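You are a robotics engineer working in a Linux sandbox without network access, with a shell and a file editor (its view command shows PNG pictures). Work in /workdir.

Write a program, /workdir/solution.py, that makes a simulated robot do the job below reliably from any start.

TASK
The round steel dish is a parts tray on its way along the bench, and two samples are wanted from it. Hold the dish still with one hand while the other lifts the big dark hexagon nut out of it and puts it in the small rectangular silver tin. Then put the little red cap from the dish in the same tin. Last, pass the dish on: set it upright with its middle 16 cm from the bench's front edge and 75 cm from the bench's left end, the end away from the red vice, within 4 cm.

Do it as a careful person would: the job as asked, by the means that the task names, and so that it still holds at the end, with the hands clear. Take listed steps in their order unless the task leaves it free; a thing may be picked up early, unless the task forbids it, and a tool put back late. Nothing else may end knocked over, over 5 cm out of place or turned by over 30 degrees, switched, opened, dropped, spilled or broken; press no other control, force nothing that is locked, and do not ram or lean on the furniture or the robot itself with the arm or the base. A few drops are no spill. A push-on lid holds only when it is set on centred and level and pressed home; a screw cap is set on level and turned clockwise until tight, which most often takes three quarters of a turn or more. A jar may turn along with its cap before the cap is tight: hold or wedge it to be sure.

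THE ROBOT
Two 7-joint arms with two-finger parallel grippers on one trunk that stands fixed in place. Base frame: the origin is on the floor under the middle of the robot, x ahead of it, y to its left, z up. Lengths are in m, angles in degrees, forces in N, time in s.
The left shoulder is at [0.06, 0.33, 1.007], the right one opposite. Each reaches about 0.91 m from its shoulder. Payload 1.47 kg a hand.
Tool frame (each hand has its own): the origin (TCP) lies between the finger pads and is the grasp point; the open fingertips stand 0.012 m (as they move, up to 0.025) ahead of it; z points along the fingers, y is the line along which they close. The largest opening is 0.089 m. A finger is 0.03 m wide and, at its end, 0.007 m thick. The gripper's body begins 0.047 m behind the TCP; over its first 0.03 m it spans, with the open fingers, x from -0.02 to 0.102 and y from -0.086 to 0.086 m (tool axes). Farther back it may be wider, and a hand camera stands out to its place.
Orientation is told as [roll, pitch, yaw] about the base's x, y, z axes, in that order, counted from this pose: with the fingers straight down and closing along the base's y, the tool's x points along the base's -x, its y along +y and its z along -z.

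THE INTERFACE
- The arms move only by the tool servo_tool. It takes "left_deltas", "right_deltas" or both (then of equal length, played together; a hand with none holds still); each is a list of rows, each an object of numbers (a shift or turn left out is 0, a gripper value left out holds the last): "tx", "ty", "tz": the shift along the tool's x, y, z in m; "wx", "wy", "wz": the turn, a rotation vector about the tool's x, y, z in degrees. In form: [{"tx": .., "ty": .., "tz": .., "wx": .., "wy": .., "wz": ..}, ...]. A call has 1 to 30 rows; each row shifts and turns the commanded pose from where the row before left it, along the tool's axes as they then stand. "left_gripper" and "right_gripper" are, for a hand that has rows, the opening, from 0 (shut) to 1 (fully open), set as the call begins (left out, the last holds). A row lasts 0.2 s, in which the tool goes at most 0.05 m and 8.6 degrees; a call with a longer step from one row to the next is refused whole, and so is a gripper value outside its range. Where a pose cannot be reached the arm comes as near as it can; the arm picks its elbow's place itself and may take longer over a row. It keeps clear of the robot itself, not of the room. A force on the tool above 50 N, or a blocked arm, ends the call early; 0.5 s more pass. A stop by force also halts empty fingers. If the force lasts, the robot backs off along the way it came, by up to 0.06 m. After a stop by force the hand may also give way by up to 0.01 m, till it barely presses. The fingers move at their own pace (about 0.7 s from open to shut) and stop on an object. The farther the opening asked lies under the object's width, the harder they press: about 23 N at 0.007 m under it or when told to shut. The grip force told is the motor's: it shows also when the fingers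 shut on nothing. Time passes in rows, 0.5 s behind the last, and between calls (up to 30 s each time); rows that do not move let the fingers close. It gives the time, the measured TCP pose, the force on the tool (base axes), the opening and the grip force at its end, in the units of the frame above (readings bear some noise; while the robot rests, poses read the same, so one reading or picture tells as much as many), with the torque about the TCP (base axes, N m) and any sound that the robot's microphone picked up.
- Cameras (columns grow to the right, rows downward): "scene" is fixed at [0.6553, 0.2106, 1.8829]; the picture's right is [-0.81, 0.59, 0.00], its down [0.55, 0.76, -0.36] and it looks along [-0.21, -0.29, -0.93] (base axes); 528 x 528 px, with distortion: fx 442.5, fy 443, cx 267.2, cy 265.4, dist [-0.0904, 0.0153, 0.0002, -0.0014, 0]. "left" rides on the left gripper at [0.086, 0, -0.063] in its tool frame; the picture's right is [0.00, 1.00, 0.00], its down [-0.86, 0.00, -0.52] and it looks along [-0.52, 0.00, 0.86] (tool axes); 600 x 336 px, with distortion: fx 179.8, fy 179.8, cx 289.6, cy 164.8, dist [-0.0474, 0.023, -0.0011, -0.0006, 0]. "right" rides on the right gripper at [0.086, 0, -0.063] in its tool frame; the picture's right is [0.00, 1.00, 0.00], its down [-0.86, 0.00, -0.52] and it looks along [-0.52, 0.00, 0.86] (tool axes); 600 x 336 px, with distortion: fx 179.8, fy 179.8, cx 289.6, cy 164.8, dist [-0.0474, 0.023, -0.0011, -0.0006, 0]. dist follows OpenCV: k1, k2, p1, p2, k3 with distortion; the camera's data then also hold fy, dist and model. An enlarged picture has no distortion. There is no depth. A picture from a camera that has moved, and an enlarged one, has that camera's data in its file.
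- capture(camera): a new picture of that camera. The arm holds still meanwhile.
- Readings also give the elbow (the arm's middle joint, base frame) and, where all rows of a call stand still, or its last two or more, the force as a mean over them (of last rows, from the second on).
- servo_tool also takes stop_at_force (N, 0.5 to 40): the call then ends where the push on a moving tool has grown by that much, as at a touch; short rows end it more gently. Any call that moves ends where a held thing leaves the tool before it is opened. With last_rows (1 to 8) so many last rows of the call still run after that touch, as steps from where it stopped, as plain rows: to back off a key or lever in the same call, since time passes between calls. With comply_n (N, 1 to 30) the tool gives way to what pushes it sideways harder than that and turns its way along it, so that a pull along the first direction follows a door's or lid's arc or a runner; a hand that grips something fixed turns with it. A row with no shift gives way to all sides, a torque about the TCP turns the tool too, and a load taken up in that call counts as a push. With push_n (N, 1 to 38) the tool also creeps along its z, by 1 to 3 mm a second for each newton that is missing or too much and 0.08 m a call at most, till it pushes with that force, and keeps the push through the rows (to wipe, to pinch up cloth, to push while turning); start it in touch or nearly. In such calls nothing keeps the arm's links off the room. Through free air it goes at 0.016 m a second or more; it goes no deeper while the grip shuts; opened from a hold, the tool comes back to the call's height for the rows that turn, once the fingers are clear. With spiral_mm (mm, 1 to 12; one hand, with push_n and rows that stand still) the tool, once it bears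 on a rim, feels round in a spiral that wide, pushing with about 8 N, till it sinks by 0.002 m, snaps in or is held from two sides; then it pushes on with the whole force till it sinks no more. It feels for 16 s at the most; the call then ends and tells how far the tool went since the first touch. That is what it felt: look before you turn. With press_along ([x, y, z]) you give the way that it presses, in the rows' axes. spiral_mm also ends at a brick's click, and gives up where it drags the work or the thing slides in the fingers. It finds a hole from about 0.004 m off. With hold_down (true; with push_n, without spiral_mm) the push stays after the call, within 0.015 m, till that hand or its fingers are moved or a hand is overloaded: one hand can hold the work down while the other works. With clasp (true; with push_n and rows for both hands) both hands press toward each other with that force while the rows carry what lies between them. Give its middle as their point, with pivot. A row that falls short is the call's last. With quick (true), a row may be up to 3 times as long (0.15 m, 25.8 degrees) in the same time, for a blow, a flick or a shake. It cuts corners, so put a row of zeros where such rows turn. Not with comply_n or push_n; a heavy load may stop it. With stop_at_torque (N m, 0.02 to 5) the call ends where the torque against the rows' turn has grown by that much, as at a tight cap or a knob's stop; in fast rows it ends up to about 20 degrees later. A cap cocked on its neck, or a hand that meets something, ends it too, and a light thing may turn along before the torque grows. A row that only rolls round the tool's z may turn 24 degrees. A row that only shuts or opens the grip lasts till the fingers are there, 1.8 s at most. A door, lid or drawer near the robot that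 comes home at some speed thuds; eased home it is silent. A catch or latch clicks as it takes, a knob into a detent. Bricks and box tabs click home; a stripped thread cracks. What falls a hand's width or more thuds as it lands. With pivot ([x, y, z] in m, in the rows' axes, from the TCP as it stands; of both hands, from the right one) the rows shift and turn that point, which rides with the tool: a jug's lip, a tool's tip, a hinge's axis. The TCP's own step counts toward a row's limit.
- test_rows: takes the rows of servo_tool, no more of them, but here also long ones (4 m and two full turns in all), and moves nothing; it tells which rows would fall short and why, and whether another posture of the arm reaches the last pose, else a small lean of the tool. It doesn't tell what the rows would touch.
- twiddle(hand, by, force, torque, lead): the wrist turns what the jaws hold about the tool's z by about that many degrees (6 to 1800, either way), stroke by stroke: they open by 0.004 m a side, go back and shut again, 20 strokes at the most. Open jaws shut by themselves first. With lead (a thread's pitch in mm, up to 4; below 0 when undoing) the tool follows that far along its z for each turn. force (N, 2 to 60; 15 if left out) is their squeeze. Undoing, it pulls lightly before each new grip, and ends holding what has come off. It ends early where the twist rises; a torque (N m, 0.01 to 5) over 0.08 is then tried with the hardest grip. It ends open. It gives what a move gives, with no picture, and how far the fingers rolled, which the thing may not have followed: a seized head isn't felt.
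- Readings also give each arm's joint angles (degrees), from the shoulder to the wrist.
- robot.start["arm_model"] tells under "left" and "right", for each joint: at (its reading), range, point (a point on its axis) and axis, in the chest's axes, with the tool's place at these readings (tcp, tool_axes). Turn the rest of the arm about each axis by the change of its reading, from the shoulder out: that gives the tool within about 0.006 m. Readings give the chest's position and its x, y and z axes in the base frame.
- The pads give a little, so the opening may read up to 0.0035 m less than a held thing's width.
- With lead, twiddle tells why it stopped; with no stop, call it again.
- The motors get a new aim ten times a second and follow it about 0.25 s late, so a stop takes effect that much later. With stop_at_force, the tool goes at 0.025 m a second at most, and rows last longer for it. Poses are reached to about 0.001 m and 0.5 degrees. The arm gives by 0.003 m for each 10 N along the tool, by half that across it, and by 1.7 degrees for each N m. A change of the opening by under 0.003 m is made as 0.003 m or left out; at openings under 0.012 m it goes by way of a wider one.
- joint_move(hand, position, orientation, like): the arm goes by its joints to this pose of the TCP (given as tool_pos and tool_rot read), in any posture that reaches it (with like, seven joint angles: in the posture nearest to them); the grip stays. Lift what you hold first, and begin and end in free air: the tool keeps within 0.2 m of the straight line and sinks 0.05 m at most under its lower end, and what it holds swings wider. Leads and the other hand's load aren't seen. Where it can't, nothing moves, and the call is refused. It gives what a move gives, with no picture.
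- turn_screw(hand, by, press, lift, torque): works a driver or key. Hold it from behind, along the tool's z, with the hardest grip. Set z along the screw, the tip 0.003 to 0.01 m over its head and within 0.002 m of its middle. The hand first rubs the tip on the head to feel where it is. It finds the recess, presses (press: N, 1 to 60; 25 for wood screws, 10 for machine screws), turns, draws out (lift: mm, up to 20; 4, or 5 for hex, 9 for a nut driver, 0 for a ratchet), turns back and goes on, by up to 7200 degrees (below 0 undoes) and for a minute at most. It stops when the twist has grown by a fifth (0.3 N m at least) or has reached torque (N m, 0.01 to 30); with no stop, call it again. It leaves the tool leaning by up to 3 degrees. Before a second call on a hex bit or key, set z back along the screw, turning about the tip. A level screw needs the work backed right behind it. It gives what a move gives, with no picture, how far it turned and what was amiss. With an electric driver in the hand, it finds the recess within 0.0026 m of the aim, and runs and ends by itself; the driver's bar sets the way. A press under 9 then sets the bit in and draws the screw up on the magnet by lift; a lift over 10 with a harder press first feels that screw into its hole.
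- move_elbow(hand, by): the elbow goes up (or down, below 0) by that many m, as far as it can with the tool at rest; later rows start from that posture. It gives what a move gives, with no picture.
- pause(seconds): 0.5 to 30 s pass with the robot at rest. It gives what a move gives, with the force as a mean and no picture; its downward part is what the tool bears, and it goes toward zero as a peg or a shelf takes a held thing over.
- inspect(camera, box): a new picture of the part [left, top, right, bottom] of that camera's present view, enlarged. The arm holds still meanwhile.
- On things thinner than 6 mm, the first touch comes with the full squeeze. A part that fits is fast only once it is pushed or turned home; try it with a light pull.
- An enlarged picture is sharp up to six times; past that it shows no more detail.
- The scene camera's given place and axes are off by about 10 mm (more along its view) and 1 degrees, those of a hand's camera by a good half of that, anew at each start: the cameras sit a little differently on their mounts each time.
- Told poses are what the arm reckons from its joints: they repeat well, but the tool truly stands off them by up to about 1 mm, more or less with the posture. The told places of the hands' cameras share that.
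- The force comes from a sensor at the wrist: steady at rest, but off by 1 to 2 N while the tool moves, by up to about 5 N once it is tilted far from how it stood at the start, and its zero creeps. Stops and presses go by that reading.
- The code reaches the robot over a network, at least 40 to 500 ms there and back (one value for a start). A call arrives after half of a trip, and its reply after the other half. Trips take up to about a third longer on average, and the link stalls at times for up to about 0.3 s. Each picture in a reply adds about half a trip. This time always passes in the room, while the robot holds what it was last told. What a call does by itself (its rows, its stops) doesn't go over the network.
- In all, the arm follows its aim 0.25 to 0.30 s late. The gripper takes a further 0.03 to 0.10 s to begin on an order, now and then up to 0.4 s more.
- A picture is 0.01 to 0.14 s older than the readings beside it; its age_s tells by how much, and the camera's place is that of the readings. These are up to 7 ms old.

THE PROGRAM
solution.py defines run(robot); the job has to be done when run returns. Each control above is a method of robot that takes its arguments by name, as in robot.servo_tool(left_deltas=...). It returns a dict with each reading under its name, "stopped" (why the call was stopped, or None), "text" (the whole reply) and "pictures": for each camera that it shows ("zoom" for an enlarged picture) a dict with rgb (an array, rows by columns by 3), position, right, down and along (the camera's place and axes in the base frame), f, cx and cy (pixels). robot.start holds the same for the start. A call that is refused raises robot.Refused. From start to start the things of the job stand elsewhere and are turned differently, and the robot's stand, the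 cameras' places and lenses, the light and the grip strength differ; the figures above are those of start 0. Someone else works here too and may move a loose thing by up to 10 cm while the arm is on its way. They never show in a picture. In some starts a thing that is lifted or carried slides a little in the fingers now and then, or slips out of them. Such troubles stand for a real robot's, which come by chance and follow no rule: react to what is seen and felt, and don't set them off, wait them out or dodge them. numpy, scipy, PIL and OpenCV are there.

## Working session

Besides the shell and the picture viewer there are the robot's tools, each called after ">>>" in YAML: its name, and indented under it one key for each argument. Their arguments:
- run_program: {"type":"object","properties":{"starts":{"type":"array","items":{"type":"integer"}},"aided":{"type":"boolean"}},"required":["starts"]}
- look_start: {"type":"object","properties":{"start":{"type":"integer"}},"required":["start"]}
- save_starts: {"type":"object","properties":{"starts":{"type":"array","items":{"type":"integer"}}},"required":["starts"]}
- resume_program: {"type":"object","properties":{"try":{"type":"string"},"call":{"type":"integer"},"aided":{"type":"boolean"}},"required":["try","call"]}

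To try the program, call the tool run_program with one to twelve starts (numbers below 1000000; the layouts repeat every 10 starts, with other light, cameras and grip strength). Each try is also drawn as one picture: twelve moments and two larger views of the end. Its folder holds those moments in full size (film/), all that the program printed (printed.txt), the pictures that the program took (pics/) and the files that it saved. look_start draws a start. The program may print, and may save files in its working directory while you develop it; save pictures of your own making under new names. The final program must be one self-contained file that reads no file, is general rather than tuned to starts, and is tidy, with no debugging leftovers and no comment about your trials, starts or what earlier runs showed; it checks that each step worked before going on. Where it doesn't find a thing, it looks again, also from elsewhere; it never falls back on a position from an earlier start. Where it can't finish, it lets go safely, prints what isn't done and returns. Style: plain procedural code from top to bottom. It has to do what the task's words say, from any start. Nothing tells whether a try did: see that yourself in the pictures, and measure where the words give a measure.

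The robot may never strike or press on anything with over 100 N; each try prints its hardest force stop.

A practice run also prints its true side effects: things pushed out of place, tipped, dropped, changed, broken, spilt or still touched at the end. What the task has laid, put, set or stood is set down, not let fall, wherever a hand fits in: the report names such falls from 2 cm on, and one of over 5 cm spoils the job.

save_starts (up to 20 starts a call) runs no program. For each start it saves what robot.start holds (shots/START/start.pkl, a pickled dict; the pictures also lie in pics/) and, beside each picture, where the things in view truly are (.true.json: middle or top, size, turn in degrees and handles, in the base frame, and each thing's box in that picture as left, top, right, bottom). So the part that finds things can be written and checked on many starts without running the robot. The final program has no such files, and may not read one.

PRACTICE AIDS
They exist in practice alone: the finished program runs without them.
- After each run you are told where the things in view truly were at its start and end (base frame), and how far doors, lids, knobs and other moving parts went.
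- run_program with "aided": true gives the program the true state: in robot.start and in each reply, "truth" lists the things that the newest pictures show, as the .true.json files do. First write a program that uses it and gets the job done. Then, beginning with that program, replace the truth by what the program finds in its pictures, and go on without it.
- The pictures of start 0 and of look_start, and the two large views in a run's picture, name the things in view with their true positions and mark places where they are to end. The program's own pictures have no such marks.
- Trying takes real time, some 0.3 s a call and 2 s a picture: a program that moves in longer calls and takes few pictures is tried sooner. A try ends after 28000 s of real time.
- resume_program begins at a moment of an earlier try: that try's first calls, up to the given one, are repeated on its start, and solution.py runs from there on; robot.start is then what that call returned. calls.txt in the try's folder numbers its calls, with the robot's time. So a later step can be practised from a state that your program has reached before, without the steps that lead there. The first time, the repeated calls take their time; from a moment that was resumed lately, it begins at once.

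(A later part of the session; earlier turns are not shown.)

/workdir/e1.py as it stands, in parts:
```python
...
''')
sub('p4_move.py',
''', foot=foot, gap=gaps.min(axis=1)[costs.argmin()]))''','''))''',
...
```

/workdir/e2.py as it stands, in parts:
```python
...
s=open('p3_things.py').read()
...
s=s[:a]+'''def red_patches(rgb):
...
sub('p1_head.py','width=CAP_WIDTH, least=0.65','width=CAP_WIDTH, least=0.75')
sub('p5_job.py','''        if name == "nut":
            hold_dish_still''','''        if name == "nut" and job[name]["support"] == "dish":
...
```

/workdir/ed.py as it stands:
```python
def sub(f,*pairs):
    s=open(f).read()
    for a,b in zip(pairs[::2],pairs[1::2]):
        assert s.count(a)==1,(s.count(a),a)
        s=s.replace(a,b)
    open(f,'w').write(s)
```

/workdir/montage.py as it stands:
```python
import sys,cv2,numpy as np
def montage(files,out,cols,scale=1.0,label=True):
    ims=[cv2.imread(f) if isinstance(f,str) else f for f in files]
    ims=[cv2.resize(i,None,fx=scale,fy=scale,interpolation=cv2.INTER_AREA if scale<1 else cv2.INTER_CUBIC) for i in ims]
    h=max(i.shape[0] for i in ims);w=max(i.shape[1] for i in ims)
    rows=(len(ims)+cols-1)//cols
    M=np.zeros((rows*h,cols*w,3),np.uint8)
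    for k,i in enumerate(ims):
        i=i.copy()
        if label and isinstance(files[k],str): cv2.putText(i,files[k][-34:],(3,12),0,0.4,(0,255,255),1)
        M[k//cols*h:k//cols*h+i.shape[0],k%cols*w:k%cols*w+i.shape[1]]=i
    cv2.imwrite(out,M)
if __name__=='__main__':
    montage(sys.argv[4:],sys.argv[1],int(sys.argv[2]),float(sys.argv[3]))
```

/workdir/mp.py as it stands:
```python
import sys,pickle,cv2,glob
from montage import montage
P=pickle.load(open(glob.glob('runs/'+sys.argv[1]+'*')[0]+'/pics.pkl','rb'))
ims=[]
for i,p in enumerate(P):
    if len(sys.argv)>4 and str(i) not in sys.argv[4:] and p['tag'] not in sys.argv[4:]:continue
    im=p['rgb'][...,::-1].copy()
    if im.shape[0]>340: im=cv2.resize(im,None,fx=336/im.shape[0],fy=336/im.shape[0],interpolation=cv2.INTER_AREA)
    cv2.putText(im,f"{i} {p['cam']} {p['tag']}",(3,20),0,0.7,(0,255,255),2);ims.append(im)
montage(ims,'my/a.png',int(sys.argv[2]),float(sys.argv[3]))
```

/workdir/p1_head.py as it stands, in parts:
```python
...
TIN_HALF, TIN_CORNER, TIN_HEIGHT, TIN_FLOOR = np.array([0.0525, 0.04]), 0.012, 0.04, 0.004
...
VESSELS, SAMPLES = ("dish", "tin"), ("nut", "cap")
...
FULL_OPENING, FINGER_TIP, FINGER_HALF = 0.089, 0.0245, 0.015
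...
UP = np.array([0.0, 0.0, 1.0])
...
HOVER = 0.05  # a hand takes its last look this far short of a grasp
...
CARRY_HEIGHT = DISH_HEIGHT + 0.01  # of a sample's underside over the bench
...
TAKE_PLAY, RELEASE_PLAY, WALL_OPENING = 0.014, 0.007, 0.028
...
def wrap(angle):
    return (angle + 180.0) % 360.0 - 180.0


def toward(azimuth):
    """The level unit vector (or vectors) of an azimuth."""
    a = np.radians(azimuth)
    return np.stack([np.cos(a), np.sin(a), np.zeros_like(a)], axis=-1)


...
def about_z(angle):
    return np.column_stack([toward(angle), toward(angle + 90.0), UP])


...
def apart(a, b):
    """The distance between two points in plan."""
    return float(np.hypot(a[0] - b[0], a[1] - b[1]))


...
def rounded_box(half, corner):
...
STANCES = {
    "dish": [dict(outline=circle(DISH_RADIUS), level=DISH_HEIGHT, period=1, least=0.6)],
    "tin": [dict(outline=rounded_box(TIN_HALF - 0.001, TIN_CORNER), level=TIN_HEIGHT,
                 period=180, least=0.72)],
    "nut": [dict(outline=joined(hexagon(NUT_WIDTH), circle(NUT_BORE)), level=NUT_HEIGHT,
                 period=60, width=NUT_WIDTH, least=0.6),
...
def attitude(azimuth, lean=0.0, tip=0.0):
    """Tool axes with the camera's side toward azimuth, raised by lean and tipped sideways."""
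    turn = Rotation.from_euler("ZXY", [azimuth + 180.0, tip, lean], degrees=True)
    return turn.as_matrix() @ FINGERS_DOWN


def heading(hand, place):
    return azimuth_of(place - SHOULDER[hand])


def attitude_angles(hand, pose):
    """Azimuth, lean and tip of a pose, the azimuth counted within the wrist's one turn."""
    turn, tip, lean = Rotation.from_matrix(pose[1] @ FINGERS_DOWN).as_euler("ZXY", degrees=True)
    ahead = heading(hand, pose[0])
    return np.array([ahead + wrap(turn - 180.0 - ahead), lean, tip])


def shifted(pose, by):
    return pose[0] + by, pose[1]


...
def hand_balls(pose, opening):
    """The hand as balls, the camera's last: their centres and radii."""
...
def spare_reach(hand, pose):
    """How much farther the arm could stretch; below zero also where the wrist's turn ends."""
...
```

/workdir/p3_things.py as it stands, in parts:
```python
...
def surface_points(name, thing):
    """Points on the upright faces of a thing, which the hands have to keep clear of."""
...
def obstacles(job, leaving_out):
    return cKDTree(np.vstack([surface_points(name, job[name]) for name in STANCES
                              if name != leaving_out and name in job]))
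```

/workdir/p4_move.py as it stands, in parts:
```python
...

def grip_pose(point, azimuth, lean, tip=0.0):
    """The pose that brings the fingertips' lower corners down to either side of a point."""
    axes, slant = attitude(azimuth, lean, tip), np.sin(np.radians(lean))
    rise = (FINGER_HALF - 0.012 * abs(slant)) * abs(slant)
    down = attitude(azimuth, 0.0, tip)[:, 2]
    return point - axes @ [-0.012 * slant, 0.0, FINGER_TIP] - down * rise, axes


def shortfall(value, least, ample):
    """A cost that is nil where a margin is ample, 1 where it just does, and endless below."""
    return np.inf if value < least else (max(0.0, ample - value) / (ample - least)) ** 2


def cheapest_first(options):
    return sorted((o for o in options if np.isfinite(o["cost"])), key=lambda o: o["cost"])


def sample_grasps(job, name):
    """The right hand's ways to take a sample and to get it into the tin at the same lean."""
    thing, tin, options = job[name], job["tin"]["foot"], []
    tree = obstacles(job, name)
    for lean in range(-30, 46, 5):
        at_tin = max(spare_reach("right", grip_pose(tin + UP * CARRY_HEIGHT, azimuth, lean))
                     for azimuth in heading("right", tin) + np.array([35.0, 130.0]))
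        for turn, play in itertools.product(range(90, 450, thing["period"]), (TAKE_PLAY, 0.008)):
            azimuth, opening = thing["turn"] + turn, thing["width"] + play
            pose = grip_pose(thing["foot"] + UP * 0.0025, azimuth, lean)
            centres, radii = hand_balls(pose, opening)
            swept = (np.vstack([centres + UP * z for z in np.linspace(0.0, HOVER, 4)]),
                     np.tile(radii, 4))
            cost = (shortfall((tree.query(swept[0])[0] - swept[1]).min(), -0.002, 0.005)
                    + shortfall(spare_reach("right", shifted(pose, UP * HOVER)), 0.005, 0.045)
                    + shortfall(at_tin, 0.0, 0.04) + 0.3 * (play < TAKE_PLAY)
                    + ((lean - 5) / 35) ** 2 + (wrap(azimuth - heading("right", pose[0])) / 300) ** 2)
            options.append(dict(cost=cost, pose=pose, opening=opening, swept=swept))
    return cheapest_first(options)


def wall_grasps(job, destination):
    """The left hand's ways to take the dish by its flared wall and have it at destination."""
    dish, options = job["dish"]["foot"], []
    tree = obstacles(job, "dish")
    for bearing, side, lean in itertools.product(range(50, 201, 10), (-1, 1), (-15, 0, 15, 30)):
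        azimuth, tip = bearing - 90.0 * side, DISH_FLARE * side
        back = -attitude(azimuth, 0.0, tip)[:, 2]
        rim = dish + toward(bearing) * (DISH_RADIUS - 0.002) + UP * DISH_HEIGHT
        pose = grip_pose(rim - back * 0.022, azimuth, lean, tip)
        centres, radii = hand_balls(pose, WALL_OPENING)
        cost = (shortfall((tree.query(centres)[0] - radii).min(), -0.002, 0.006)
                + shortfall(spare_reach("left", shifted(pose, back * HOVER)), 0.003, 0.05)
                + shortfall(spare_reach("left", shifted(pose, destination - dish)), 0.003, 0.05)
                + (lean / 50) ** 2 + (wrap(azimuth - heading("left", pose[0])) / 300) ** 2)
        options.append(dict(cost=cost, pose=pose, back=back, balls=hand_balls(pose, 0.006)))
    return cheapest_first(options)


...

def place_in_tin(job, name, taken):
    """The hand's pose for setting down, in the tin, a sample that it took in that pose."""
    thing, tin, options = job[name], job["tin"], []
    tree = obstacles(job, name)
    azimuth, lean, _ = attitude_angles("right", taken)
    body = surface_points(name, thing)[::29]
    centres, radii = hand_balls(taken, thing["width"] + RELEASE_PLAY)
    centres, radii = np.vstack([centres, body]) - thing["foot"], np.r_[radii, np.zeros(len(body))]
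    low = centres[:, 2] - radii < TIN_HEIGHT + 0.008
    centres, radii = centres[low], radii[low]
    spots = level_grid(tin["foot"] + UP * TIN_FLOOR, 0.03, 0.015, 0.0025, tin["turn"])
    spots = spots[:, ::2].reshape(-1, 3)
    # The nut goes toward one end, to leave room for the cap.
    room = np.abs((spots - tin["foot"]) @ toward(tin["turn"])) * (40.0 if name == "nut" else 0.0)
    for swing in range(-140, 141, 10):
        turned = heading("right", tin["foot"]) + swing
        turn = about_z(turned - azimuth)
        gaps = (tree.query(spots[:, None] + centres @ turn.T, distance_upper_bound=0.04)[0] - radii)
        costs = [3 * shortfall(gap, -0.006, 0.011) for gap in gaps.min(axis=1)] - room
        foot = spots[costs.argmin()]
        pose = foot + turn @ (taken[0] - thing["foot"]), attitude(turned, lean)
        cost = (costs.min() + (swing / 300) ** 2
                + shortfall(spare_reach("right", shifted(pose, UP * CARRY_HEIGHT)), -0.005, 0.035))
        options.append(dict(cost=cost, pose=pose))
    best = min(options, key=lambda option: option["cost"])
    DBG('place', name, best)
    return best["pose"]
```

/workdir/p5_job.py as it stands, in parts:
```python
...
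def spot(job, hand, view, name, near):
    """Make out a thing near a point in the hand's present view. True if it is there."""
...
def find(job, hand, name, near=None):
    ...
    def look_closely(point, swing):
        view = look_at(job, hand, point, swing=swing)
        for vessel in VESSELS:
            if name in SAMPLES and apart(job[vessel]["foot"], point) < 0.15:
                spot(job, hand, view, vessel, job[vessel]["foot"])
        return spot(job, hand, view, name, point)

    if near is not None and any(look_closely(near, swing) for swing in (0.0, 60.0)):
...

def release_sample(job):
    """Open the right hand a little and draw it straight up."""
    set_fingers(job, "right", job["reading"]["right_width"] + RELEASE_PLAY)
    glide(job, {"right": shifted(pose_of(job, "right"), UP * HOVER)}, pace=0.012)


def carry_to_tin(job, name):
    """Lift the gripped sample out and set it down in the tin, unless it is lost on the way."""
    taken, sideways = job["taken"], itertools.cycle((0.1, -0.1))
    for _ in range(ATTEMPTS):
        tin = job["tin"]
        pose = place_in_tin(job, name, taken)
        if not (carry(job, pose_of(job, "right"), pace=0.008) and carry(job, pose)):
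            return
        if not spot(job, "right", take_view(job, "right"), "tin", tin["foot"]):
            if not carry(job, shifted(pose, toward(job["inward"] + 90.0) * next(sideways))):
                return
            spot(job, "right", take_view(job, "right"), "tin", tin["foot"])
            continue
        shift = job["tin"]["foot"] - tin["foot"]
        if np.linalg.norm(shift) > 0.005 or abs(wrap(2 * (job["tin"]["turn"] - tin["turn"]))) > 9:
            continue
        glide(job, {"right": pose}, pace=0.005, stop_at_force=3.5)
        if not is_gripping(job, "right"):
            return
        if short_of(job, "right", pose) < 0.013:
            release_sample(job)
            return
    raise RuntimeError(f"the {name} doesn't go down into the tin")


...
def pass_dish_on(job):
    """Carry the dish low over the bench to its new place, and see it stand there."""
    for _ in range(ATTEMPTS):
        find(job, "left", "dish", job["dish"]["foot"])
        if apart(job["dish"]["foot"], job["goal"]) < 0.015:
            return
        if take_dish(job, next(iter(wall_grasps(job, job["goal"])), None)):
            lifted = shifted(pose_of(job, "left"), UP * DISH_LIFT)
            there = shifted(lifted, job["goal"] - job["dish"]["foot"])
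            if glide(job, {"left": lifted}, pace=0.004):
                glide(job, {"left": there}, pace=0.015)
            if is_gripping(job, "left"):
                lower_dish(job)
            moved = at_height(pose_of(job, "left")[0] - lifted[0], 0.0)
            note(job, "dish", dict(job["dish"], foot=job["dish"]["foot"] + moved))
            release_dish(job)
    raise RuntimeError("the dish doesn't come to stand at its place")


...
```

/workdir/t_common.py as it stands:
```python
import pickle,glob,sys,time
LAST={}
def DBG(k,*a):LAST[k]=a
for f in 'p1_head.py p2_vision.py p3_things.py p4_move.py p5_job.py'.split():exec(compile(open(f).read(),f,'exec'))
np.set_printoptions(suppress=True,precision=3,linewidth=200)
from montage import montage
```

```bash
cd /workdir && cat > anom.py <<'EOF'
import sys,glob,re
for d in sorted(glob.glob('runs/'+sys.argv[1]+'*'),key=lambda s:int(s.split('start')[1].split('_')[0])):
    L=open(d+'/log.txt').read().split('\n');on=False;out=[]
    for l in L:
        if l.startswith('goal'):on=True
        if l.startswith('mount') and int(l.split()[-1])<500:out.append(l)
        if l.startswith('border') and float(l.split()[1])<0.45:out.append(l)
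        if not on:continue
        m=re.search(r'err (\S+) (\S+) tilt (\S+)',l)
        if l.startswith('!') or ' NO ' in l or (m and (max(abs(float(m[1])),abs(float(m[2])))>5 or float(m[3])>3)):out.append(l[:190])
    T='\n'.join(L)
    print(d,'grasps',T.count('grasp nut'),T.count('grasp cap'),'places',T.count('place nut'),T.count('place cap'),L[-2],open(d+'/printed.txt').read()[:5])
    for o in out:print('    ',o)
EOF
python3 anom.py 009
```

```text
runs/009_start10 grasps 1 1 places 1 1 cpu 15.899498204000002 pics 30 Done:
runs/009_start11 grasps 1 1 places 1 1 cpu 16.063973654999998 pics 30 Done:
     ! glide right 0.628 -0.492 0.964 23 20 0 e 6.5 w 0.0299 F -0.4 0.5 0.7 stopped in row 11 (right hand): the force on the tool changed by as much as t 91.2
runs/009_start12 grasps 1 1 places 1 1 cpu 16.252325487 pics 30 Done:
runs/009_start13 grasps 1 1 places 1 1 cpu 16.080915027 pics 30 Done:
runs/009_start14 grasps 1 2 places 1 2 cpu 18.133447244 pics 32 Done:
     ! glide right 0.722 -0.498 1.011 -55 15 0 e 336.5 w 0.0 F -0.3 0.6 0.6 stopped in row 6 (right hand): the held thing left the tool; the commanded  t 124.6
       see cap #25 0.665 -0.089 0.943 0.0 15 dish 1.00 ok err 0 -1 tilt 88
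       see cap #26 0.665 -0.090 0.943 0.0 15 dish 1.00 ok err 0 -2 tilt 88
       see cap #28 0.724 -0.506 0.933 0.0 15 tin 1.00 ok err -1 -1 tilt 88
runs/009_start15 grasps 1 1 places 1 1 cpu 16.177335809000002 pics 30 Done:
     border 0.43 (array([ 4.70003046e-01, -6.98122840e-04,  9.36000000e-01]), 0.5)
     ! glide right 0.568 -0.381 0.963 4 15 0 e 2.6 w 0.0301 F -0.1 -0.1 0.2 stopped in row 11 (right hand): the force on the tool changed by as much as t 100.0
     ! glide left 0.630 0.259 0.973 0 0 20 e 5.1 w 0.0061 F -0.1 0.3 -1.1 stopped in row 5 (left hand): the force on the tool changed by as much as w t 172.2
runs/009_start16 grasps 1 1 places 4 1 cpu 24.107962632 pics 33 Done:
     ! glide right 0.641 -0.351 0.963 -90 10 0 e 35.3 w 0.0299 F -0.1 0.3 0.5 stopped in row 5 (right hand): the force on the tool changed by as much as  t 89.4
     ! glide right 0.640 -0.350 0.963 -90 10 0 e 35.3 w 0.0299 F 0.5 0.4 0.9 stopped in row 5 (right hand): the force on the tool changed by as much as  t 96.1
     ! glide right 0.640 -0.350 0.963 -90 10 0 e 35.2 w 0.0299 F 0.0 0.0 0.8 stopped in row 5 (right hand): the force on the tool changed by as much as  t 102.8
runs/009_start17 grasps 1 1 places 1 1 cpu 16.428664717 pics 30 Done:
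     ! glide left 0.670 0.258 0.972 10 0 20 e 13.5 w 0.0035 F 0.2 -2.7 3.5 stopped in row 4 (left hand): the force on the tool changed by as much as w t 181.5
runs/009_start18 grasps 2 1 places 1 1 cpu 16.409301843 pics 32 Done:
runs/009_start19 grasps 1 1 places 1 1 cpu 16.032506278 pics 30 Done:
     ! glide right 0.666 -0.318 0.964 59 20 0 e 4.5 w 0.03 F 0.2 0.0 0.5 stopped in row 11 (right hand): the force on the tool changed by as much as t 82.8
     ! glide left 0.609 0.173 0.974 -80 -0 -21 e 13.7 w 0.0027 F 0.7 -0.5 0.9 stopped in row 3 (left hand): the force on the tool changed by as much as w t 147.6
runs/009_start20 grasps 1 1 places 1 1 cpu 16.066115429 pics 30 Done:
runs/009_start21 grasps 1 1 places 1 1 cpu 16.228447635 pics 30 Done:
```

```bash
cd /workdir && sed -n '/grasp nut/,/grasp cap/p' runs/009_start16/log.txt | cut -c1-170; grep mount runs/009_start16/log.txt; for s in 15 17 19; do tail -16 runs/009_start$s/log.txt | cut -c1-150; done;  python3 mp.py 009_start16 2 1 21 22 23 24
```

```text
grasp nut 90 10 0 cost 0.24 gap 0.017 left 0.0061 [1.2, -1.0, 0.0]
  glide right 0.589 -0.016 1.029 90 10 0 e 1.1 w 0.0277 F 0.2 -0.2 0.3  t 69.1
  glide right 0.589 -0.016 1.023 90 10 0 e 1.1 w 0.0277 F 0.3 0.0 0.1  t 70.2
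  see nut #20 0.588 -0.017 0.943 0.0 60 dish 0.73 ok err 1 -3 tilt 0
  glide right 0.588 -0.019 1.008 90 10 0 e 1.0 w 0.0436 F 0.1 0.3 0.4  t 73.8
  glide right 0.588 -0.019 0.973 90 10 0 e 1.0 w 0.0436 F 0.2 0.3 0.2  t 76.0
place nut -90 10 0 cost -0.35
  glide right 0.588 -0.020 1.011 90 10 0 e 0.5 w 0.0299 F -0.1 0.3 -0.6  t 81.7
  glide right 0.641 -0.351 1.011 -90 10 0 e 0.3 w 0.0299 F 0.3 0.3 -0.4  t 87.2
  see tin #21 0.640 -0.326 0.929 90.0 180 bench 0.69 ok err -2 -2 tilt 0
! glide right 0.641 -0.351 0.963 -90 10 0 e 35.3 w 0.0299 F -0.1 0.3 0.5 stopped in row 5 (right hand): the force on the tool changed by as much as  t 89.4
place nut -90 10 0 cost -0.35
  glide right 0.640 -0.351 1.011 -90 10 0 e 1.0 w 0.0299 F 0.2 0.3 -0.5  t 92.7
  glide right 0.640 -0.350 1.011 -90 10 0 e 1.1 w 0.0299 F 0.8 0.1 -0.9  t 93.8
  see tin #22 0.640 -0.326 0.929 90.0 180 bench 0.71 ok err -2 -2 tilt 0
! glide right 0.640 -0.350 0.963 -90 10 0 e 35.3 w 0.0299 F 0.5 0.4 0.9 stopped in row 5 (right hand): the force on the tool changed by as much as  t 96.1
place nut -90 10 0 cost -0.35
  glide right 0.639 -0.350 1.011 -90 10 0 e 0.7 w 0.0299 F 0.5 0.1 -0.5  t 99.5
  glide right 0.640 -0.350 1.011 -90 10 0 e 0.4 w 0.0299 F 0.5 0.1 -0.5  t 100.5
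  see tin #23 0.641 -0.326 0.929 90.0 180 bench 0.69 ok err -1 -2 tilt 0
! glide right 0.640 -0.350 0.963 -90 10 0 e 35.2 w 0.0299 F 0.0 0.0 0.8 stopped in row 5 (right hand): the force on the tool changed by as much as  t 102.8
place nut -90 10 0 cost -0.35
  glide right 0.639 -0.351 1.011 -90 10 0 e 0.3 w 0.0299 F 0.6 0.0 -0.6  t 106.2
  glide right 0.641 -0.350 1.011 -90 10 0 e 0.3 w 0.0299 F 0.2 0.3 -0.6  t 107.4
  see tin #24 0.642 -0.328 0.929 87.0 180 bench 0.67 ok err -0 -4 tilt 0
  glide right 0.641 -0.350 0.963 -90 10 0 e 0.4 w 0.0299 F 0.3 -0.1 1.3  t 111.0
  glide right 0.641 -0.350 1.013 -90 10 0 e 0.5 w 0.0364 F 0.3 0.3 0.2  t 114.5
  glide right 0.641 -0.350 1.029 -90 10 -0 e 0.5 w 0.0364 F 0.3 0.2 0.2  t 115.6
  glide right 0.565 -0.351 1.076 -2 25 0 e 0.9 w 0.0364 F 0.6 0.4 0.4  t 119.1
  see tin #25 0.642 -0.327 0.929 90.0 180 bench 0.90 ok err -0 -3 tilt 0
  see nut #26 0.639 -0.357 0.933 0.0 60 tin 0.84 ok err -2 -2 tilt 0
  glide left 0.510 0.056 1.021 50 0 20 e 0.6 w 0.0281 F 0.4 -1.1 -0.2  t 123.8
  glide left 0.510 0.056 1.029 50 0 20 e 0.5 w 0.0281 F 0.3 -1.1 0.1  t 124.8
  glide left 0.420 0.300 1.129 0 20 0 e 1.2 w 0.0281 F 0.0 -1.4 -0.9  t 128.1
grasp cap -30 5 0 cost 0.05 gap 0.195 left 0.0281 [0.0, -1.4, -0.9]
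mount left -3.4 2.1 7.5 -0.44 0.19 -0.19 0.9288 1054
mount right 3.8 -0.6 7.4 -0.03 0.22 -0.29 0.9300 964
  see cap #26 0.530 -0.380 0.933 0.0 15 tin 1.00 ok err 0 2 tilt 0
  glide right 0.420 -0.300 1.129 -0 20 0 e 0.2 w 0.0218 F 0.2 0.0 -0.4  t 151.3
  glide left 0.566 -0.007 1.076 -34 25 0 e 0.4 w 0.0282 F -0.1 -0.1 0.2  t 154.1
  see dish #27 0.628 -0.052 0.929 0.0 1 bench 0.84 ok err -1 -2 tilt 0
  glide left 0.628 0.038 1.029 -0 0 20 e 1.1 w 0.0282 F 0.0 0.1 0.1  t 157.6
  glide left 0.628 0.038 1.020 -0 0 20 e 0.3 w 0.0282 F 0.2 0.4 0.4  t 158.8
  see dish #28 0.627 -0.054 0.929 0.0 1 bench 0.62 ok err -2 -4 tilt 0
  glide left 0.628 0.021 0.973 0 0 20 e 0.7 w 0.0282 F 0.0 0.2 0.3  t 162.3
  glide left 0.629 0.021 0.985 0 0 20 e 0.5 w 0.0061 F 0.0 0.2 -3.1  t 166.1
  glide left 0.631 0.259 0.985 0 0 20 e 0.9 w 0.0061 F -0.2 -0.2 -2.5  t 170.3
! glide left 0.630 0.259 0.973 0 0 20 e 5.1 w 0.0061 F -0.1 0.3 -1.1 stopped in row 5 (left hand): the force on the tool changed by as much as w t 172
  glide left 0.630 0.278 1.025 0 0 20 e 0.5 w 0.0282 F -0.2 0.2 0.4  t 176.2
  glide left 0.556 0.206 1.076 -14 25 0 e 0.6 w 0.0282 F 0.0 -0.1 0.2  t 178.8
  see dish #29 0.631 0.185 0.929 0.0 1 bench 0.83 ok err -0 -1 tilt 0
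  glide left 0.420 0.300 1.129 0 20 0 e 1.1 w 0.0282 F 0.2 -0.2 -0.1  t 181.3
cpu 16.177335809000002 pics 30
  see cap #26 0.613 -0.402 0.932 0.0 15 tin 1.00 ok err -1 -1 tilt 0
  glide right 0.420 -0.300 1.128 -0 20 0 e 1.1 w 0.022 F -0.2 0.1 -0.2  t 159.4
  glide left 0.614 -0.012 1.075 -32 25 0 e 0.6 w 0.028 F -0.1 -0.4 0.0  t 162.6
  see dish #27 0.679 -0.051 0.928 0.0 1 bench 0.86 ok err -0 1 tilt 0
  glide left 0.663 0.038 1.028 10 0 20 e 0.8 w 0.028 F -0.2 -0.3 -0.2  t 166.6
  glide left 0.663 0.038 1.020 10 0 20 e 0.6 w 0.028 F -0.1 -0.4 -0.1  t 167.9
  see dish #28 0.677 -0.054 0.928 0.0 1 bench 0.73 ok err -2 -2 tilt 0
  glide left 0.666 0.021 0.973 10 0 20 e 0.9 w 0.028 F 0.0 0.1 -0.1  t 171.6
  glide left 0.666 0.021 0.985 10 0 20 e 1.2 w 0.004 F -0.2 -0.1 -3.0  t 175.5
  glide left 0.669 0.260 0.985 10 0 20 e 2.3 w 0.0035 F 0.6 -3.1 2.9  t 179.8
! glide left 0.670 0.258 0.972 10 0 20 e 13.5 w 0.0035 F 0.2 -2.7 3.5 stopped in row 4 (left hand): the force on the tool changed by as much as w t 18
  glide left 0.668 0.276 1.033 10 0 21 e 2.3 w 0.028 F -0.3 -0.1 0.0  t 186.3
  glide left 0.610 0.204 1.075 -13 25 0 e 1.2 w 0.028 F 0.1 -0.4 -0.1  t 189.3
  see dish #29 0.682 0.179 0.928 0.0 1 bench 0.88 ok err 0 -1 tilt 0
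  glide left 0.420 0.300 1.128 0 20 0 e 0.6 w 0.028 F 0.2 -0.3 -0.3  t 192.2
cpu 16.428664717 pics 30
  glide right 0.420 -0.300 1.130 -0 20 0 e 0.2 w 0.0224 F 0.2 0.0 -0.1  t 127.4
  glide left 0.615 -0.011 1.077 -32 25 0 e 2.2 w 0.0281 F 0.2 0.2 0.5  t 130.4
  glide left 0.615 -0.011 1.077 -32 25 0 e 0.8 w 0.0281 F 0.1 0.1 0.6  t 131.4
  see dish #27 0.682 -0.051 0.930 0.0 1 bench 0.83 ok err 1 -1 tilt 0
  glide left 0.593 -0.067 1.030 -80 0 -20 e 0.3 w 0.0281 F -0.1 -0.3 0.0  t 134.8
  glide left 0.593 -0.067 1.021 -80 0 -20 e 0.6 w 0.0281 F -0.1 -0.1 -0.1  t 135.8
  see dish #28 0.682 -0.050 0.930 0.0 1 bench 0.78 ok err 1 0 tilt 0
  glide left 0.610 -0.064 0.974 -80 0 -20 e 0.7 w 0.0281 F -0.2 -0.1 0.0  t 138.8
  glide left 0.609 -0.064 0.986 -80 0 -20 e 0.7 w 0.0059 F -0.2 -0.3 -3.0  t 142.4
  glide left 0.609 0.173 0.986 -80 0 -20 e 1.5 w 0.0027 F 1.0 -0.8 2.0  t 146.4
! glide left 0.609 0.173 0.974 -80 -0 -21 e 13.7 w 0.0027 F 0.7 -0.5 0.9 stopped in row 3 (left hand): the force on the tool changed by as much as w t
  glide left 0.592 0.170 1.034 -80 0 -20 e 0.6 w 0.0281 F -0.1 -0.1 0.0  t 151.0
  glide left 0.608 0.203 1.077 -13 25 0 e 0.3 w 0.0281 F 0.0 -0.2 0.3  t 154.8
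  see dish #29 0.689 0.178 0.930 0.0 1 bench 0.87 ok err 1 -1 tilt 0
  glide left 0.420 0.300 1.130 0 20 0 e 0.9 w 0.0281 F -0.1 -0.3 -0.1  t 156.9
cpu 16.032506278 pics 30
```

View /workdir/my/a.png

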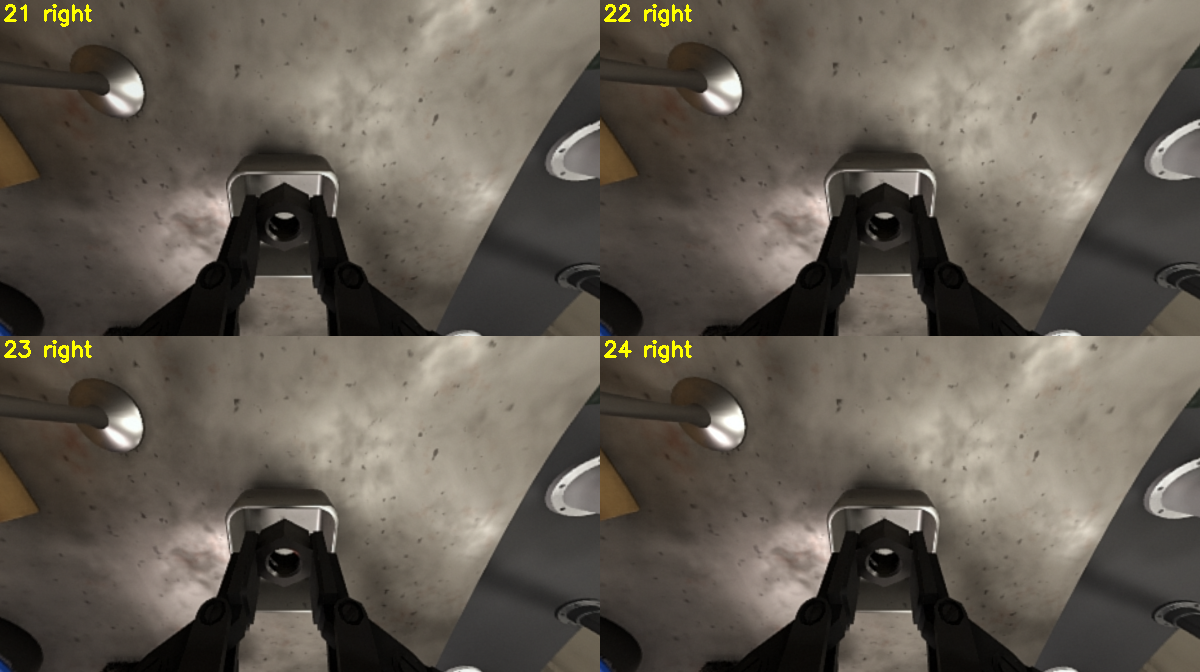

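```bash
cd /workdir && grep -A8 'grasp nut' runs/009_start18/log.txt | cut -c1-140 | head -14; cat t4.py; cat > t8.py <<'EOF'
exec(open('t_common.py').read())
from multiprocessing import Pool
def thing(n,x,y,z,turn=0,k=0,support='bench'):return dict(STANCES[n][k],foot=np.array([x,y,z]),turn=turn,support=support)
LAY=[(.68,0,.582,-.343,26),(.68,-.1,.609,-.501,24),(.58,-.1,.51,-.399,176),(.63,-.05,.677,-.388,73),(.68,-.05,.73,-.514,115),(.63,-.05,.548,-.381,1),(.58,0,.642,-.324,90),(.68,-.05,.619,-.413,110),(.58,-.05,.589,-.459,63),(.68,-.05,.657,-.336,63)]
def one(a):
    kind,seed=a;r=np.random.default_rng(seed);dx,dy,tx,ty,tt=LAY[seed%10]
    job=dict(bench=.93,dish=thing('dish',dx,dy,.93),tin=thing('tin',tx,ty,.93,tt))
    d=toward(r.uniform(0,360));turn=r.uniform(0,180)
    name=kind[:3];side='S' in kind
    ext=0.0075 if name=='cap' else (STANCES['nut'][side]['outline'][0]@about_z(turn).T@d).max()
    if name=='nut':job['cap']=thing('cap',dx-.025,dy+.02,.944,support='dish')
    if 'wall' in kind:p=job['dish']['foot']+d*(0.058-ext)+UP*.014
    if 'outd' in kind:p=job['dish']['foot']+d*(0.068+ext)
    if 'near' in kind:p=job['dish']['foot']+d*(0.08+ext)
    if 'cap' in kind[3:]:p=job['cap']['foot']+d*(0.0078+ext)
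    if 'tin' in kind:
        o,n=rounded_box(TIN_HALF,TIN_CORNER);i=r.integers(len(o));d=about_z(tt)@n[i]
        ext=0.0075 if name=='cap' else (STANCES['nut'][side]['outline'][0]@about_z(turn).T@d).max()
        p=job['tin']['foot']+about_z(tt)@o[i]+d*(ext+0.001)
    if name=='nut' and (apart(p,job['cap']['foot'])<0.022 or p[2]>.94 and apart(p,job['dish']['foot'])>.048):return None
    job[name]=thing(name,*p,turn,int(side))
    g=sample_grasps(job,name)
    return g[0]['cost'] if g else np.inf
if __name__=='__main__':
  for kind in 'capwall capoutd capnear captin nutwall nutcap nutoutd nutnear nuttin nutSwall nutScap nutSoutd nutSnear nutStin'.split():
    R=np.array([x for x in Pool(8).map(one,[(kind,s) for s in range(40)]) if x is not None])
    print(kind,len(R),'feasible %.2f'%np.isfinite(R).mean(),'median cost %.2f'%np.median(R))
EOF
OMP_NUM_THREADS=1 python3 t8.py
```

```text
grasp nut 90 15 0 cost 0.18 gap 0.021 left 0.0059 [2.1, 0.4, 1.3]
  glide right 0.587 -0.067 1.029 90 15 0 e 1.1 w 0.0281 F -0.1 0.4 0.0  t 69.3
  glide right 0.587 -0.067 1.023 90 15 0 e 0.6 w 0.0281 F 0.3 0.1 0.2  t 70.3
  see nut #20 0.584 -0.067 0.943 0.0 60 dish 0.79 ok err -0 -3 tilt 1
grasp nut 90 10 0 cost 0.22 gap 0.018 left 0.0059 [0.8, 0.5, 1.5]
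  glide right 0.584 -0.069 1.029 90 10 0 e 1.0 w 0.0441 F 0.0 0.1 -0.3  t 73.9
  glide right 0.584 -0.069 1.022 90 10 0 e 0.3 w 0.0441 F 0.0 0.0 0.1  t 75.0
  see nut #22 0.584 -0.067 0.943 57.0 60 dish 0.81 ok err 0 -3 tilt 1
  glide right 0.584 -0.069 1.007 90 10 0 e 0.4 w 0.0441 F 0.0 0.3 0.3  t 78.2
  glide right 0.584 -0.069 0.972 90 10 0 e 0.4 w 0.0441 F -0.2 -0.1 0.3  t 80.6
place nut 66 10 0 cost -0.28
  glide right 0.584 -0.069 1.010 90 10 0 e 0.5 w 0.03 F -0.3 0.1 -1.1  t 86.3
  glide right 0.598 -0.439 1.010 66 10 0 e 1.2 w 0.03 F -0.1 0.0 -0.9  t 90.2
from t3 import *
rng=np.random.default_rng(0)
for s,a in [(0,45),(0,90),(1,-50),(1,-90),(1,0),(4,0),(2,-90),(2,200),(6,90),(6,-90),(7,-70),(0,0)]:
    job=mk(s);d=toward(a)*0.1;d[0]=min(d[0],0.07);r=rng.uniform(-30,30);c=job['dish']['foot']
    for n in('nut','cap','dish'):job[n]=dict(job[n],foot=c+d+about_z(r)@(job[n]['foot']-c),turn=job[n]['turn']+r)
    if s==4:job['tin']['foot']=job['tin']['foot']+[0.09,-0.04,0]
    print(s,a,round(r),plan(job))
capwall 40 feasible 0.82 median cost 1.63
capoutd 40 feasible 0.23 median cost inf
capnear 40 feasible 0.75 median cost 0.68
captin 40 feasible 0.97 median cost 0.84
nutwall 33 feasible 0.91 median cost 1.33
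nutcap 24 feasible 1.00 median cost 0.58
nutoutd 40 feasible 0.40 median cost inf
nutnear 40 feasible 0.80 median cost 0.55
nuttin 40 feasible 0.85 median cost 1.19
nutSwall 32 feasible 0.62 median cost 1.26
nutScap 18 feasible 0.78 median cost 0.69
nutSoutd 40 feasible 0.15 median cost inf
nutSnear 40 feasible 0.57 median cost 1.29
nutStin 40 feasible 0.53 median cost 1.95
```

```bash
cd /workdir && cat > e3.py <<'EOF'
from ed import sub
s=open('p4_move.py').read()
a=s.index('def grip_pose(');b=s.index('def shortfall(')
s=s[:a]+'''def grip_pose(point, azimuth, lean, tip=0.0, across=None):
    """The pose that brings the fingertips' lower corners down to the level of a point.

    The point is then between the fingers, by across from the middle of their width.
    """
    axes, slant = attitude(azimuth, lean, tip), np.sin(np.radians(lean))
    across = -0.012 * slant if across is None else across
    rise = FINGER_HALF * abs(slant) + across * slant
    down = attitude(azimuth, 0.0, tip)[:, 2]
    return point - axes @ [across, 0.0, FINGER_TIP] - down * rise, axes


'''+s[b:]
a=s.index('def sample_grasps(');b=s.index('def wall_grasps(')
s=s[:a]+'''def sample_grasps(job, name):
    """The right hand's ways to take a sample and to get it into the tin at the same lean."""
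    thing, tin, options = job[name], job["tin"]["foot"], []
    tree = obstacles(job, name)
    for lean in range(-30, 46, 5):
        at_tin = max(spare_reach("right", grip_pose(tin + UP * CARRY_HEIGHT, azimuth, lean))
                     for azimuth in heading("right", tin) + np.array([35.0, 130.0]))
        # Where room is scarce: less play, or a grip by a corner that is low enough.
        corners = [across for across in (-0.01, 0.01) if lean * np.sign(across) <= 10]
        for turn, play, across in itertools.product(range(90, 450, thing["period"]),
                                                    (TAKE_PLAY, 0.008), [None] + corners):
            azimuth, opening = thing["turn"] + turn, thing["width"] + play
            pose = grip_pose(thing["foot"] + UP * 0.0025, azimuth, lean, across=across)
            cost = (shortfall(spare_reach("right", shifted(pose, UP * HOVER)), 0.005, 0.045)
                    + shortfall(at_tin, 0.0, 0.04) + 0.3 * (play < TAKE_PLAY) + 0.6 * bool(across)
                    + ((lean - 5) / 35) ** 2 + (off_heading("right", pose) / 300) ** 2)
            if np.isfinite(cost):
                centres, radii = hand_balls(pose, opening)
                swept = (np.vstack([centres + UP * z for z in np.linspace(0.0, HOVER, 4)]),
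                         np.tile(radii, 4))
                cost += 4 * shortfall(clearance(tree, *swept), -0.006, 0.005)
                options.append(dict(cost=cost, pose=pose, opening=opening, swept=swept))
    return cheapest_first(options)


'''+s[b:]
open('p4_move.py','w').write(s)
sub('p4_move.py','''def cheapest_first(''','''def clearance(tree, centres, radii):
    """The least gap between balls and the obstacles in a tree."""
    return (tree.query(centres, distance_upper_bound=0.06)[0] - radii).min(axis=-1)


def off_heading(hand, pose):
    """How far the hand is turned from straight ahead of its shoulder."""
    return attitude_angles(hand, pose)[0] - heading(hand, pose[0])


def cheapest_first(''',
'''        centres, radii = hand_balls(pose, WALL_OPENING)
        cost = (shortfall((tree.query(centres)[0] - radii).min(), -0.002, 0.006)''',
'''        cost = (shortfall(clearance(tree, *hand_balls(pose, WALL_OPENING)), -0.002, 0.006)''',
'''(wrap(azimuth - heading("left", pose[0])) / 300) ** 2)''','''(off_heading("left", pose) / 300) ** 2)''',
'''def place_in_tin(job, name, taken):
    """The hand's pose for setting down, in the tin, a sample that it took in that pose."""
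    thing, tin, options = job[name], job["tin"], []
''','''def place_in_tin(job, name, leave_room):
    """The hand's pose for setting its sample down in the tin; toward one end, to leave room."""
    thing, tin, taken, options = job[name], job["tin"], job["taken"], []
''',
'''    # The nut goes toward one end, to leave room for the cap.
    room = np.abs((spots - tin["foot"]) @ toward(tin["turn"])) * (40.0 if name == "nut" else 0.0)
''','''    room = np.minimum(np.abs((spots - tin["foot"]) @ toward(tin["turn"])), 0.02) * leave_room
''',
'''        gaps = (tree.query(spots[:, None] + centres @ turn.T, distance_upper_bound=0.04)[0] - radii)
        costs = [3 * shortfall(gap, -0.006, 0.011) for gap in gaps.min(axis=1)] - room
''','''        gaps = clearance(tree, spots[:, None] + centres @ turn.T, radii)
        costs = [4 * shortfall(gap, -0.006, 0.012) for gap in gaps] - 35 * room
''',
'''costs.min() + (swing / 300) ** 2
''','''costs.min() + (swing / 300) ** 2 + ((turned - azimuth) / 500) ** 2
''')
sub('p5_job.py','''    taken, sideways = job["taken"], itertools.cycle((0.1, -0.1))
''','''    leave_room, sideways = name == "nut", itertools.cycle((0.1, -0.1))
''','place_in_tin(job, name, taken)','place_in_tin(job, name, leave_room)',
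'''            release_sample(job)
            return
    raise''','''            release_sample(job)
            return
        leave_room = False
    raise''',
'''        for vessel in VESSELS:
            if name in SAMPLES and apart(job[vessel]["foot"], point) < 0.15:
                spot(job, hand, view, vessel, job[vessel]["foot"])
        return spot(job, hand, view, name, point)
''','''        supports = ["bench"]
        for vessel in VESSELS if name in SAMPLES else ():
            place = job[vessel]["foot"]
            if apart(place, point) < 0.2 and spot(job, hand, view, vessel, place):
                supports.append(vessel)
        return spot(job, hand, view, name, point) and job[name]["support"] in supports
''','job["goal"]) < 0.015','job["goal"]) < 0.02')
EOF
python3 e3.py; time OMP_NUM_THREADS=1 python3 t8.py; cat t3.py
```

```text
capwall 40 feasible 1.00 median cost 1.31
capoutd 40 feasible 1.00 median cost 1.94
capnear 40 feasible 1.00 median cost 0.66
captin 40 feasible 1.00 median cost 0.91
nutwall 33 feasible 1.00 median cost 1.44
nutcap 24 feasible 1.00 median cost 0.78
nutoutd 40 feasible 1.00 median cost 1.80
nutnear 40 feasible 1.00 median cost 0.60
nuttin 40 feasible 1.00 median cost 0.65
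nutSwall 32 feasible 0.91 median cost 1.50
nutScap 18 feasible 0.94 median cost 0.79
nutSoutd 40 feasible 0.95 median cost 2.56
nutSnear 40 feasible 0.93 median cost 1.41
nutStin 40 feasible 1.00 median cost 1.24
exec(open('t_common.py').read())
import json
for p,R in [((0.658,-0.256,1.101),attitude(-20,2)),((0.672,-0.1,1.058),attitude(100,0))]:print(spare_reach('right',(np.array(p),R)))
def mk(s):
    T={}
    for c in('scene','left','right'):
        for o in json.load(open(f'shots/{s}/pics/000_{c}.true.json'))['things']:T[o['name']]=o
    job={'bench':0.93}
    for n,k in {'dish':'steel parts dish','nut':'head nut','cap':'dust cap','tin':'small rocker cover'}.items():
        job[n]=dict(STANCES[n][0],foot=at_height(T[k]['centre'],T[k]['foot_top_z'][0]),turn=(T[k]['yaw']+90)%180,support='dish')
    return job
def plan(job):
    t=time.time();h=holding_grasp(job)
    if h is None:return 'NO HOLD'
    o='hold %s %.2f'%(attitude_angles('left',h['pose']).round(),h['cost'])
    for n in SAMPLES:
        G=sample_grasps(job,n);g=beside(G,h['balls']) if n=='nut' else G
        if not g:o+=' RELEASE';g=G
        if not g:return o+' NO GRASP'
        g=g[0];pose,foot=place_in_tin(job,n,g['pose']);b=LAST['place'][1]
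        o+=' | %s %s c%.2f/%.2f g%.3f -> %.0f gap %.4f r %.3f %s'%(n,attitude_angles('right',g['pose'])[:2].round(),g['cost'],G[0]['cost'],hands_gap(g['swept'],h['balls']),attitude_angles('right',pose)[0],b['gap'],spare_reach('right',pose),((foot-job['tin']['foot'])@about_z(job['tin']['turn']))[:2])
        job[n]=dict(job[n],foot=foot,turn=job[n]['turn']+attitude_angles('right',pose)[0]-attitude_angles('right',g['pose'])[0])
    return o+' %.1fs'%(time.time()-t)
if __name__=='__main__':
    for s in range(10):print(s,plan(mk(s)))
real	1m12.665s
user	2m20.805s
sys	0m1.186s
```

```bash
cd /workdir && cat > e4.py <<'EOF'
from ed import sub
sub('p4_move.py','''def clearance(tree, centres, radii):
    """The least gap between balls and the obstacles in a tree."""
    return (tree.query(centres, distance_upper_bound=0.06)[0] - radii).min(axis=-1)
''','''def clearances(tree, centres, radii):
    """The gap between each ball and the obstacles in a tree."""
    return tree.query(centres, distance_upper_bound=0.06)[0] - radii
''','''                cost += 4 * shortfall(clearance(tree, *swept), -0.006, 0.005)
''','''                gaps = clearances(tree, *swept)
                cost += min(shortfall(gaps.min(), -0.002, 0.005), 4.0) + 0.2 * (gaps < 0).sum()
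''','clearance(tree, *hand_balls(pose, WALL_OPENING)), -0.002','clearances(tree, *hand_balls(pose, WALL_OPENING)).min(), -0.002',
'clearance(tree, spots[:, None] + centres @ turn.T, radii)','clearances(tree, spots[:, None] + centres @ turn.T, radii).min(axis=1)')
sub('t8.py','np.isfinite(R).mean()','(R<4.2).mean()')
sub('t3.py',"pose,foot=place_in_tin(job,n,g['pose']);b=LAST['place'][1]","""job['taken']=g['pose'];pose=place_in_tin(job,n,n=='nut');foot=pose[0]+pose[1]@g['pose'][1].T@(job[n]['foot']-g['pose'][0])
        tr=obstacles(job,n);b={'gap':min(clearances(tr,*hand_balls(pose,job[n]['width']+RELEASE_PLAY)).min(),clearances(tr,pose[0]+(surface_points(n,job[n])-g['pose'][0])@g['pose'][1]@pose[1].T,0).min())}""")
EOF
python3 e4.py; time OMP_NUM_THREADS=1 python3 t8.py; python3 t3.py
```

```text
capwall 40 feasible 1.00 median cost 1.08
capoutd 40 feasible 0.65 median cost 2.13
capnear 40 feasible 0.88 median cost 0.65
captin 40 feasible 1.00 median cost 0.83
nutwall 33 feasible 1.00 median cost 1.27
nutcap 24 feasible 1.00 median cost 0.58
nutoutd 40 feasible 0.70 median cost 1.60
nutnear 40 feasible 0.93 median cost 0.55
nuttin 40 feasible 0.95 median cost 0.65
nutSwall 32 feasible 0.66 median cost 1.27
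nutScap 18 feasible 0.83 median cost 0.69
nutSoutd 40 feasible 0.38 median cost 6.44
nutSnear 40 feasible 0.65 median cost 1.19
nutStin 40 feasible 0.72 median cost 1.13
0.02542940554883888
-0.0051135389988010704
0 hold [-20.  15.  20.] 0.49 | nut [30. 20.] c0.38/0.15 g0.017 -> -51 gap 0.0086 r 0.206 [0.007 0.   ] | cap [45. 15.] c0.10/0.10 g-0.026 -> 29 gap 0.0019 r 0.234 [-0.025 -0.   ] 4.4s
1 hold [-110.   15.  -20.] 0.58 | nut [90. 20.] c0.43/0.02 g0.022 -> -57 gap 0.0098 r 0.172 [0.005 0.   ] | cap [-15.  10.] c0.04/0.04 g-0.033 -> 23 gap 0.0023 r 0.158 [-0.025 -0.   ] 4.7s
2 hold [-110.   15.  -20.] 0.33 | nut [90. 15.] c0.18/0.00 g0.022 -> 71 gap 0.0087 r 0.219 [-0.007  0.   ] | cap [-15.   5.] c0.02/0.02 g-0.037 -> 1 gap 0.0047 r 0.259 [0.025 0.005] 5.7s
3 hold [-110.   15.  -20.] 0.33 | nut [90. 15.] c0.18/0.00 g0.022 -> -5 gap 0.0102 r 0.134 [ 0.005 -0.   ] | cap [-15.   5.] c0.02/0.02 g-0.037 -> 75 gap 0.0035 r 0.072 [-0.028  0.   ] 5.2s
4 hold [-20.  15.  20.] 0.63 | nut [30. 20.] c0.38/0.10 g0.017 -> 15 gap 0.0088 r 0.068 [-0.008 -0.   ] | cap [60. 15.] c0.11/0.11 g-0.042 -> -65 gap 0.0024 r 0.052 [ 0.025 -0.   ] 4.3s
5 hold [-110.   15.  -20.] 0.33 | nut [90. 15.] c0.18/0.00 g0.022 -> 74 gap 0.0089 r 0.187 [ 0.008 -0.   ] | cap [-15.   5.] c0.02/0.02 g-0.037 -> 4 gap 0.0048 r 0.229 [-0.025 -0.   ] 5.0s
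6 hold [40. 15. 20.] 0.32 | nut [90. 15.] c0.18/0.00 g0.021 -> 11 gap 0.0100 r 0.169 [0.005 0.   ] | cap [-15.   5.] c0.03/0.03 g-0.047 -> 91 gap 0.0037 r 0.098 [-0.028 -0.   ] 5.0s
7 hold [-20.  15.  20.] 0.63 | nut [30. 20.] c0.38/0.08 g0.017 -> 32 gap 0.0089 r 0.189 [ 0.008 -0.   ] | cap [45. 10.] c0.06/0.06 g-0.024 -> -68 gap 0.0037 r 0.129 [-0.025  0.   ] 4.4s
8 hold [-110.   15.  -20.] 0.32 | nut [90. 15.] c0.18/0.00 g0.022 -> -14 gap 0.0102 r 0.203 [ 0.005 -0.   ] | cap [-15.   5.] c0.03/0.03 g-0.037 -> 66 gap 0.0031 r 0.143 [-0.028 -0.   ] 5.0s
9 hold [-20.  15.  20.] 0.63 | nut [30. 20.] c0.38/0.08 g0.017 -> -21 gap 0.0096 r 0.170 [ 0.005 -0.   ] | cap [45. 10.] c0.06/0.06 g-0.024 -> 59 gap 0.0017 r 0.117 [-0.025 -0.   ] 4.4s
real	1m12.224s
user	2m20.289s
sys	0m1.206s
```

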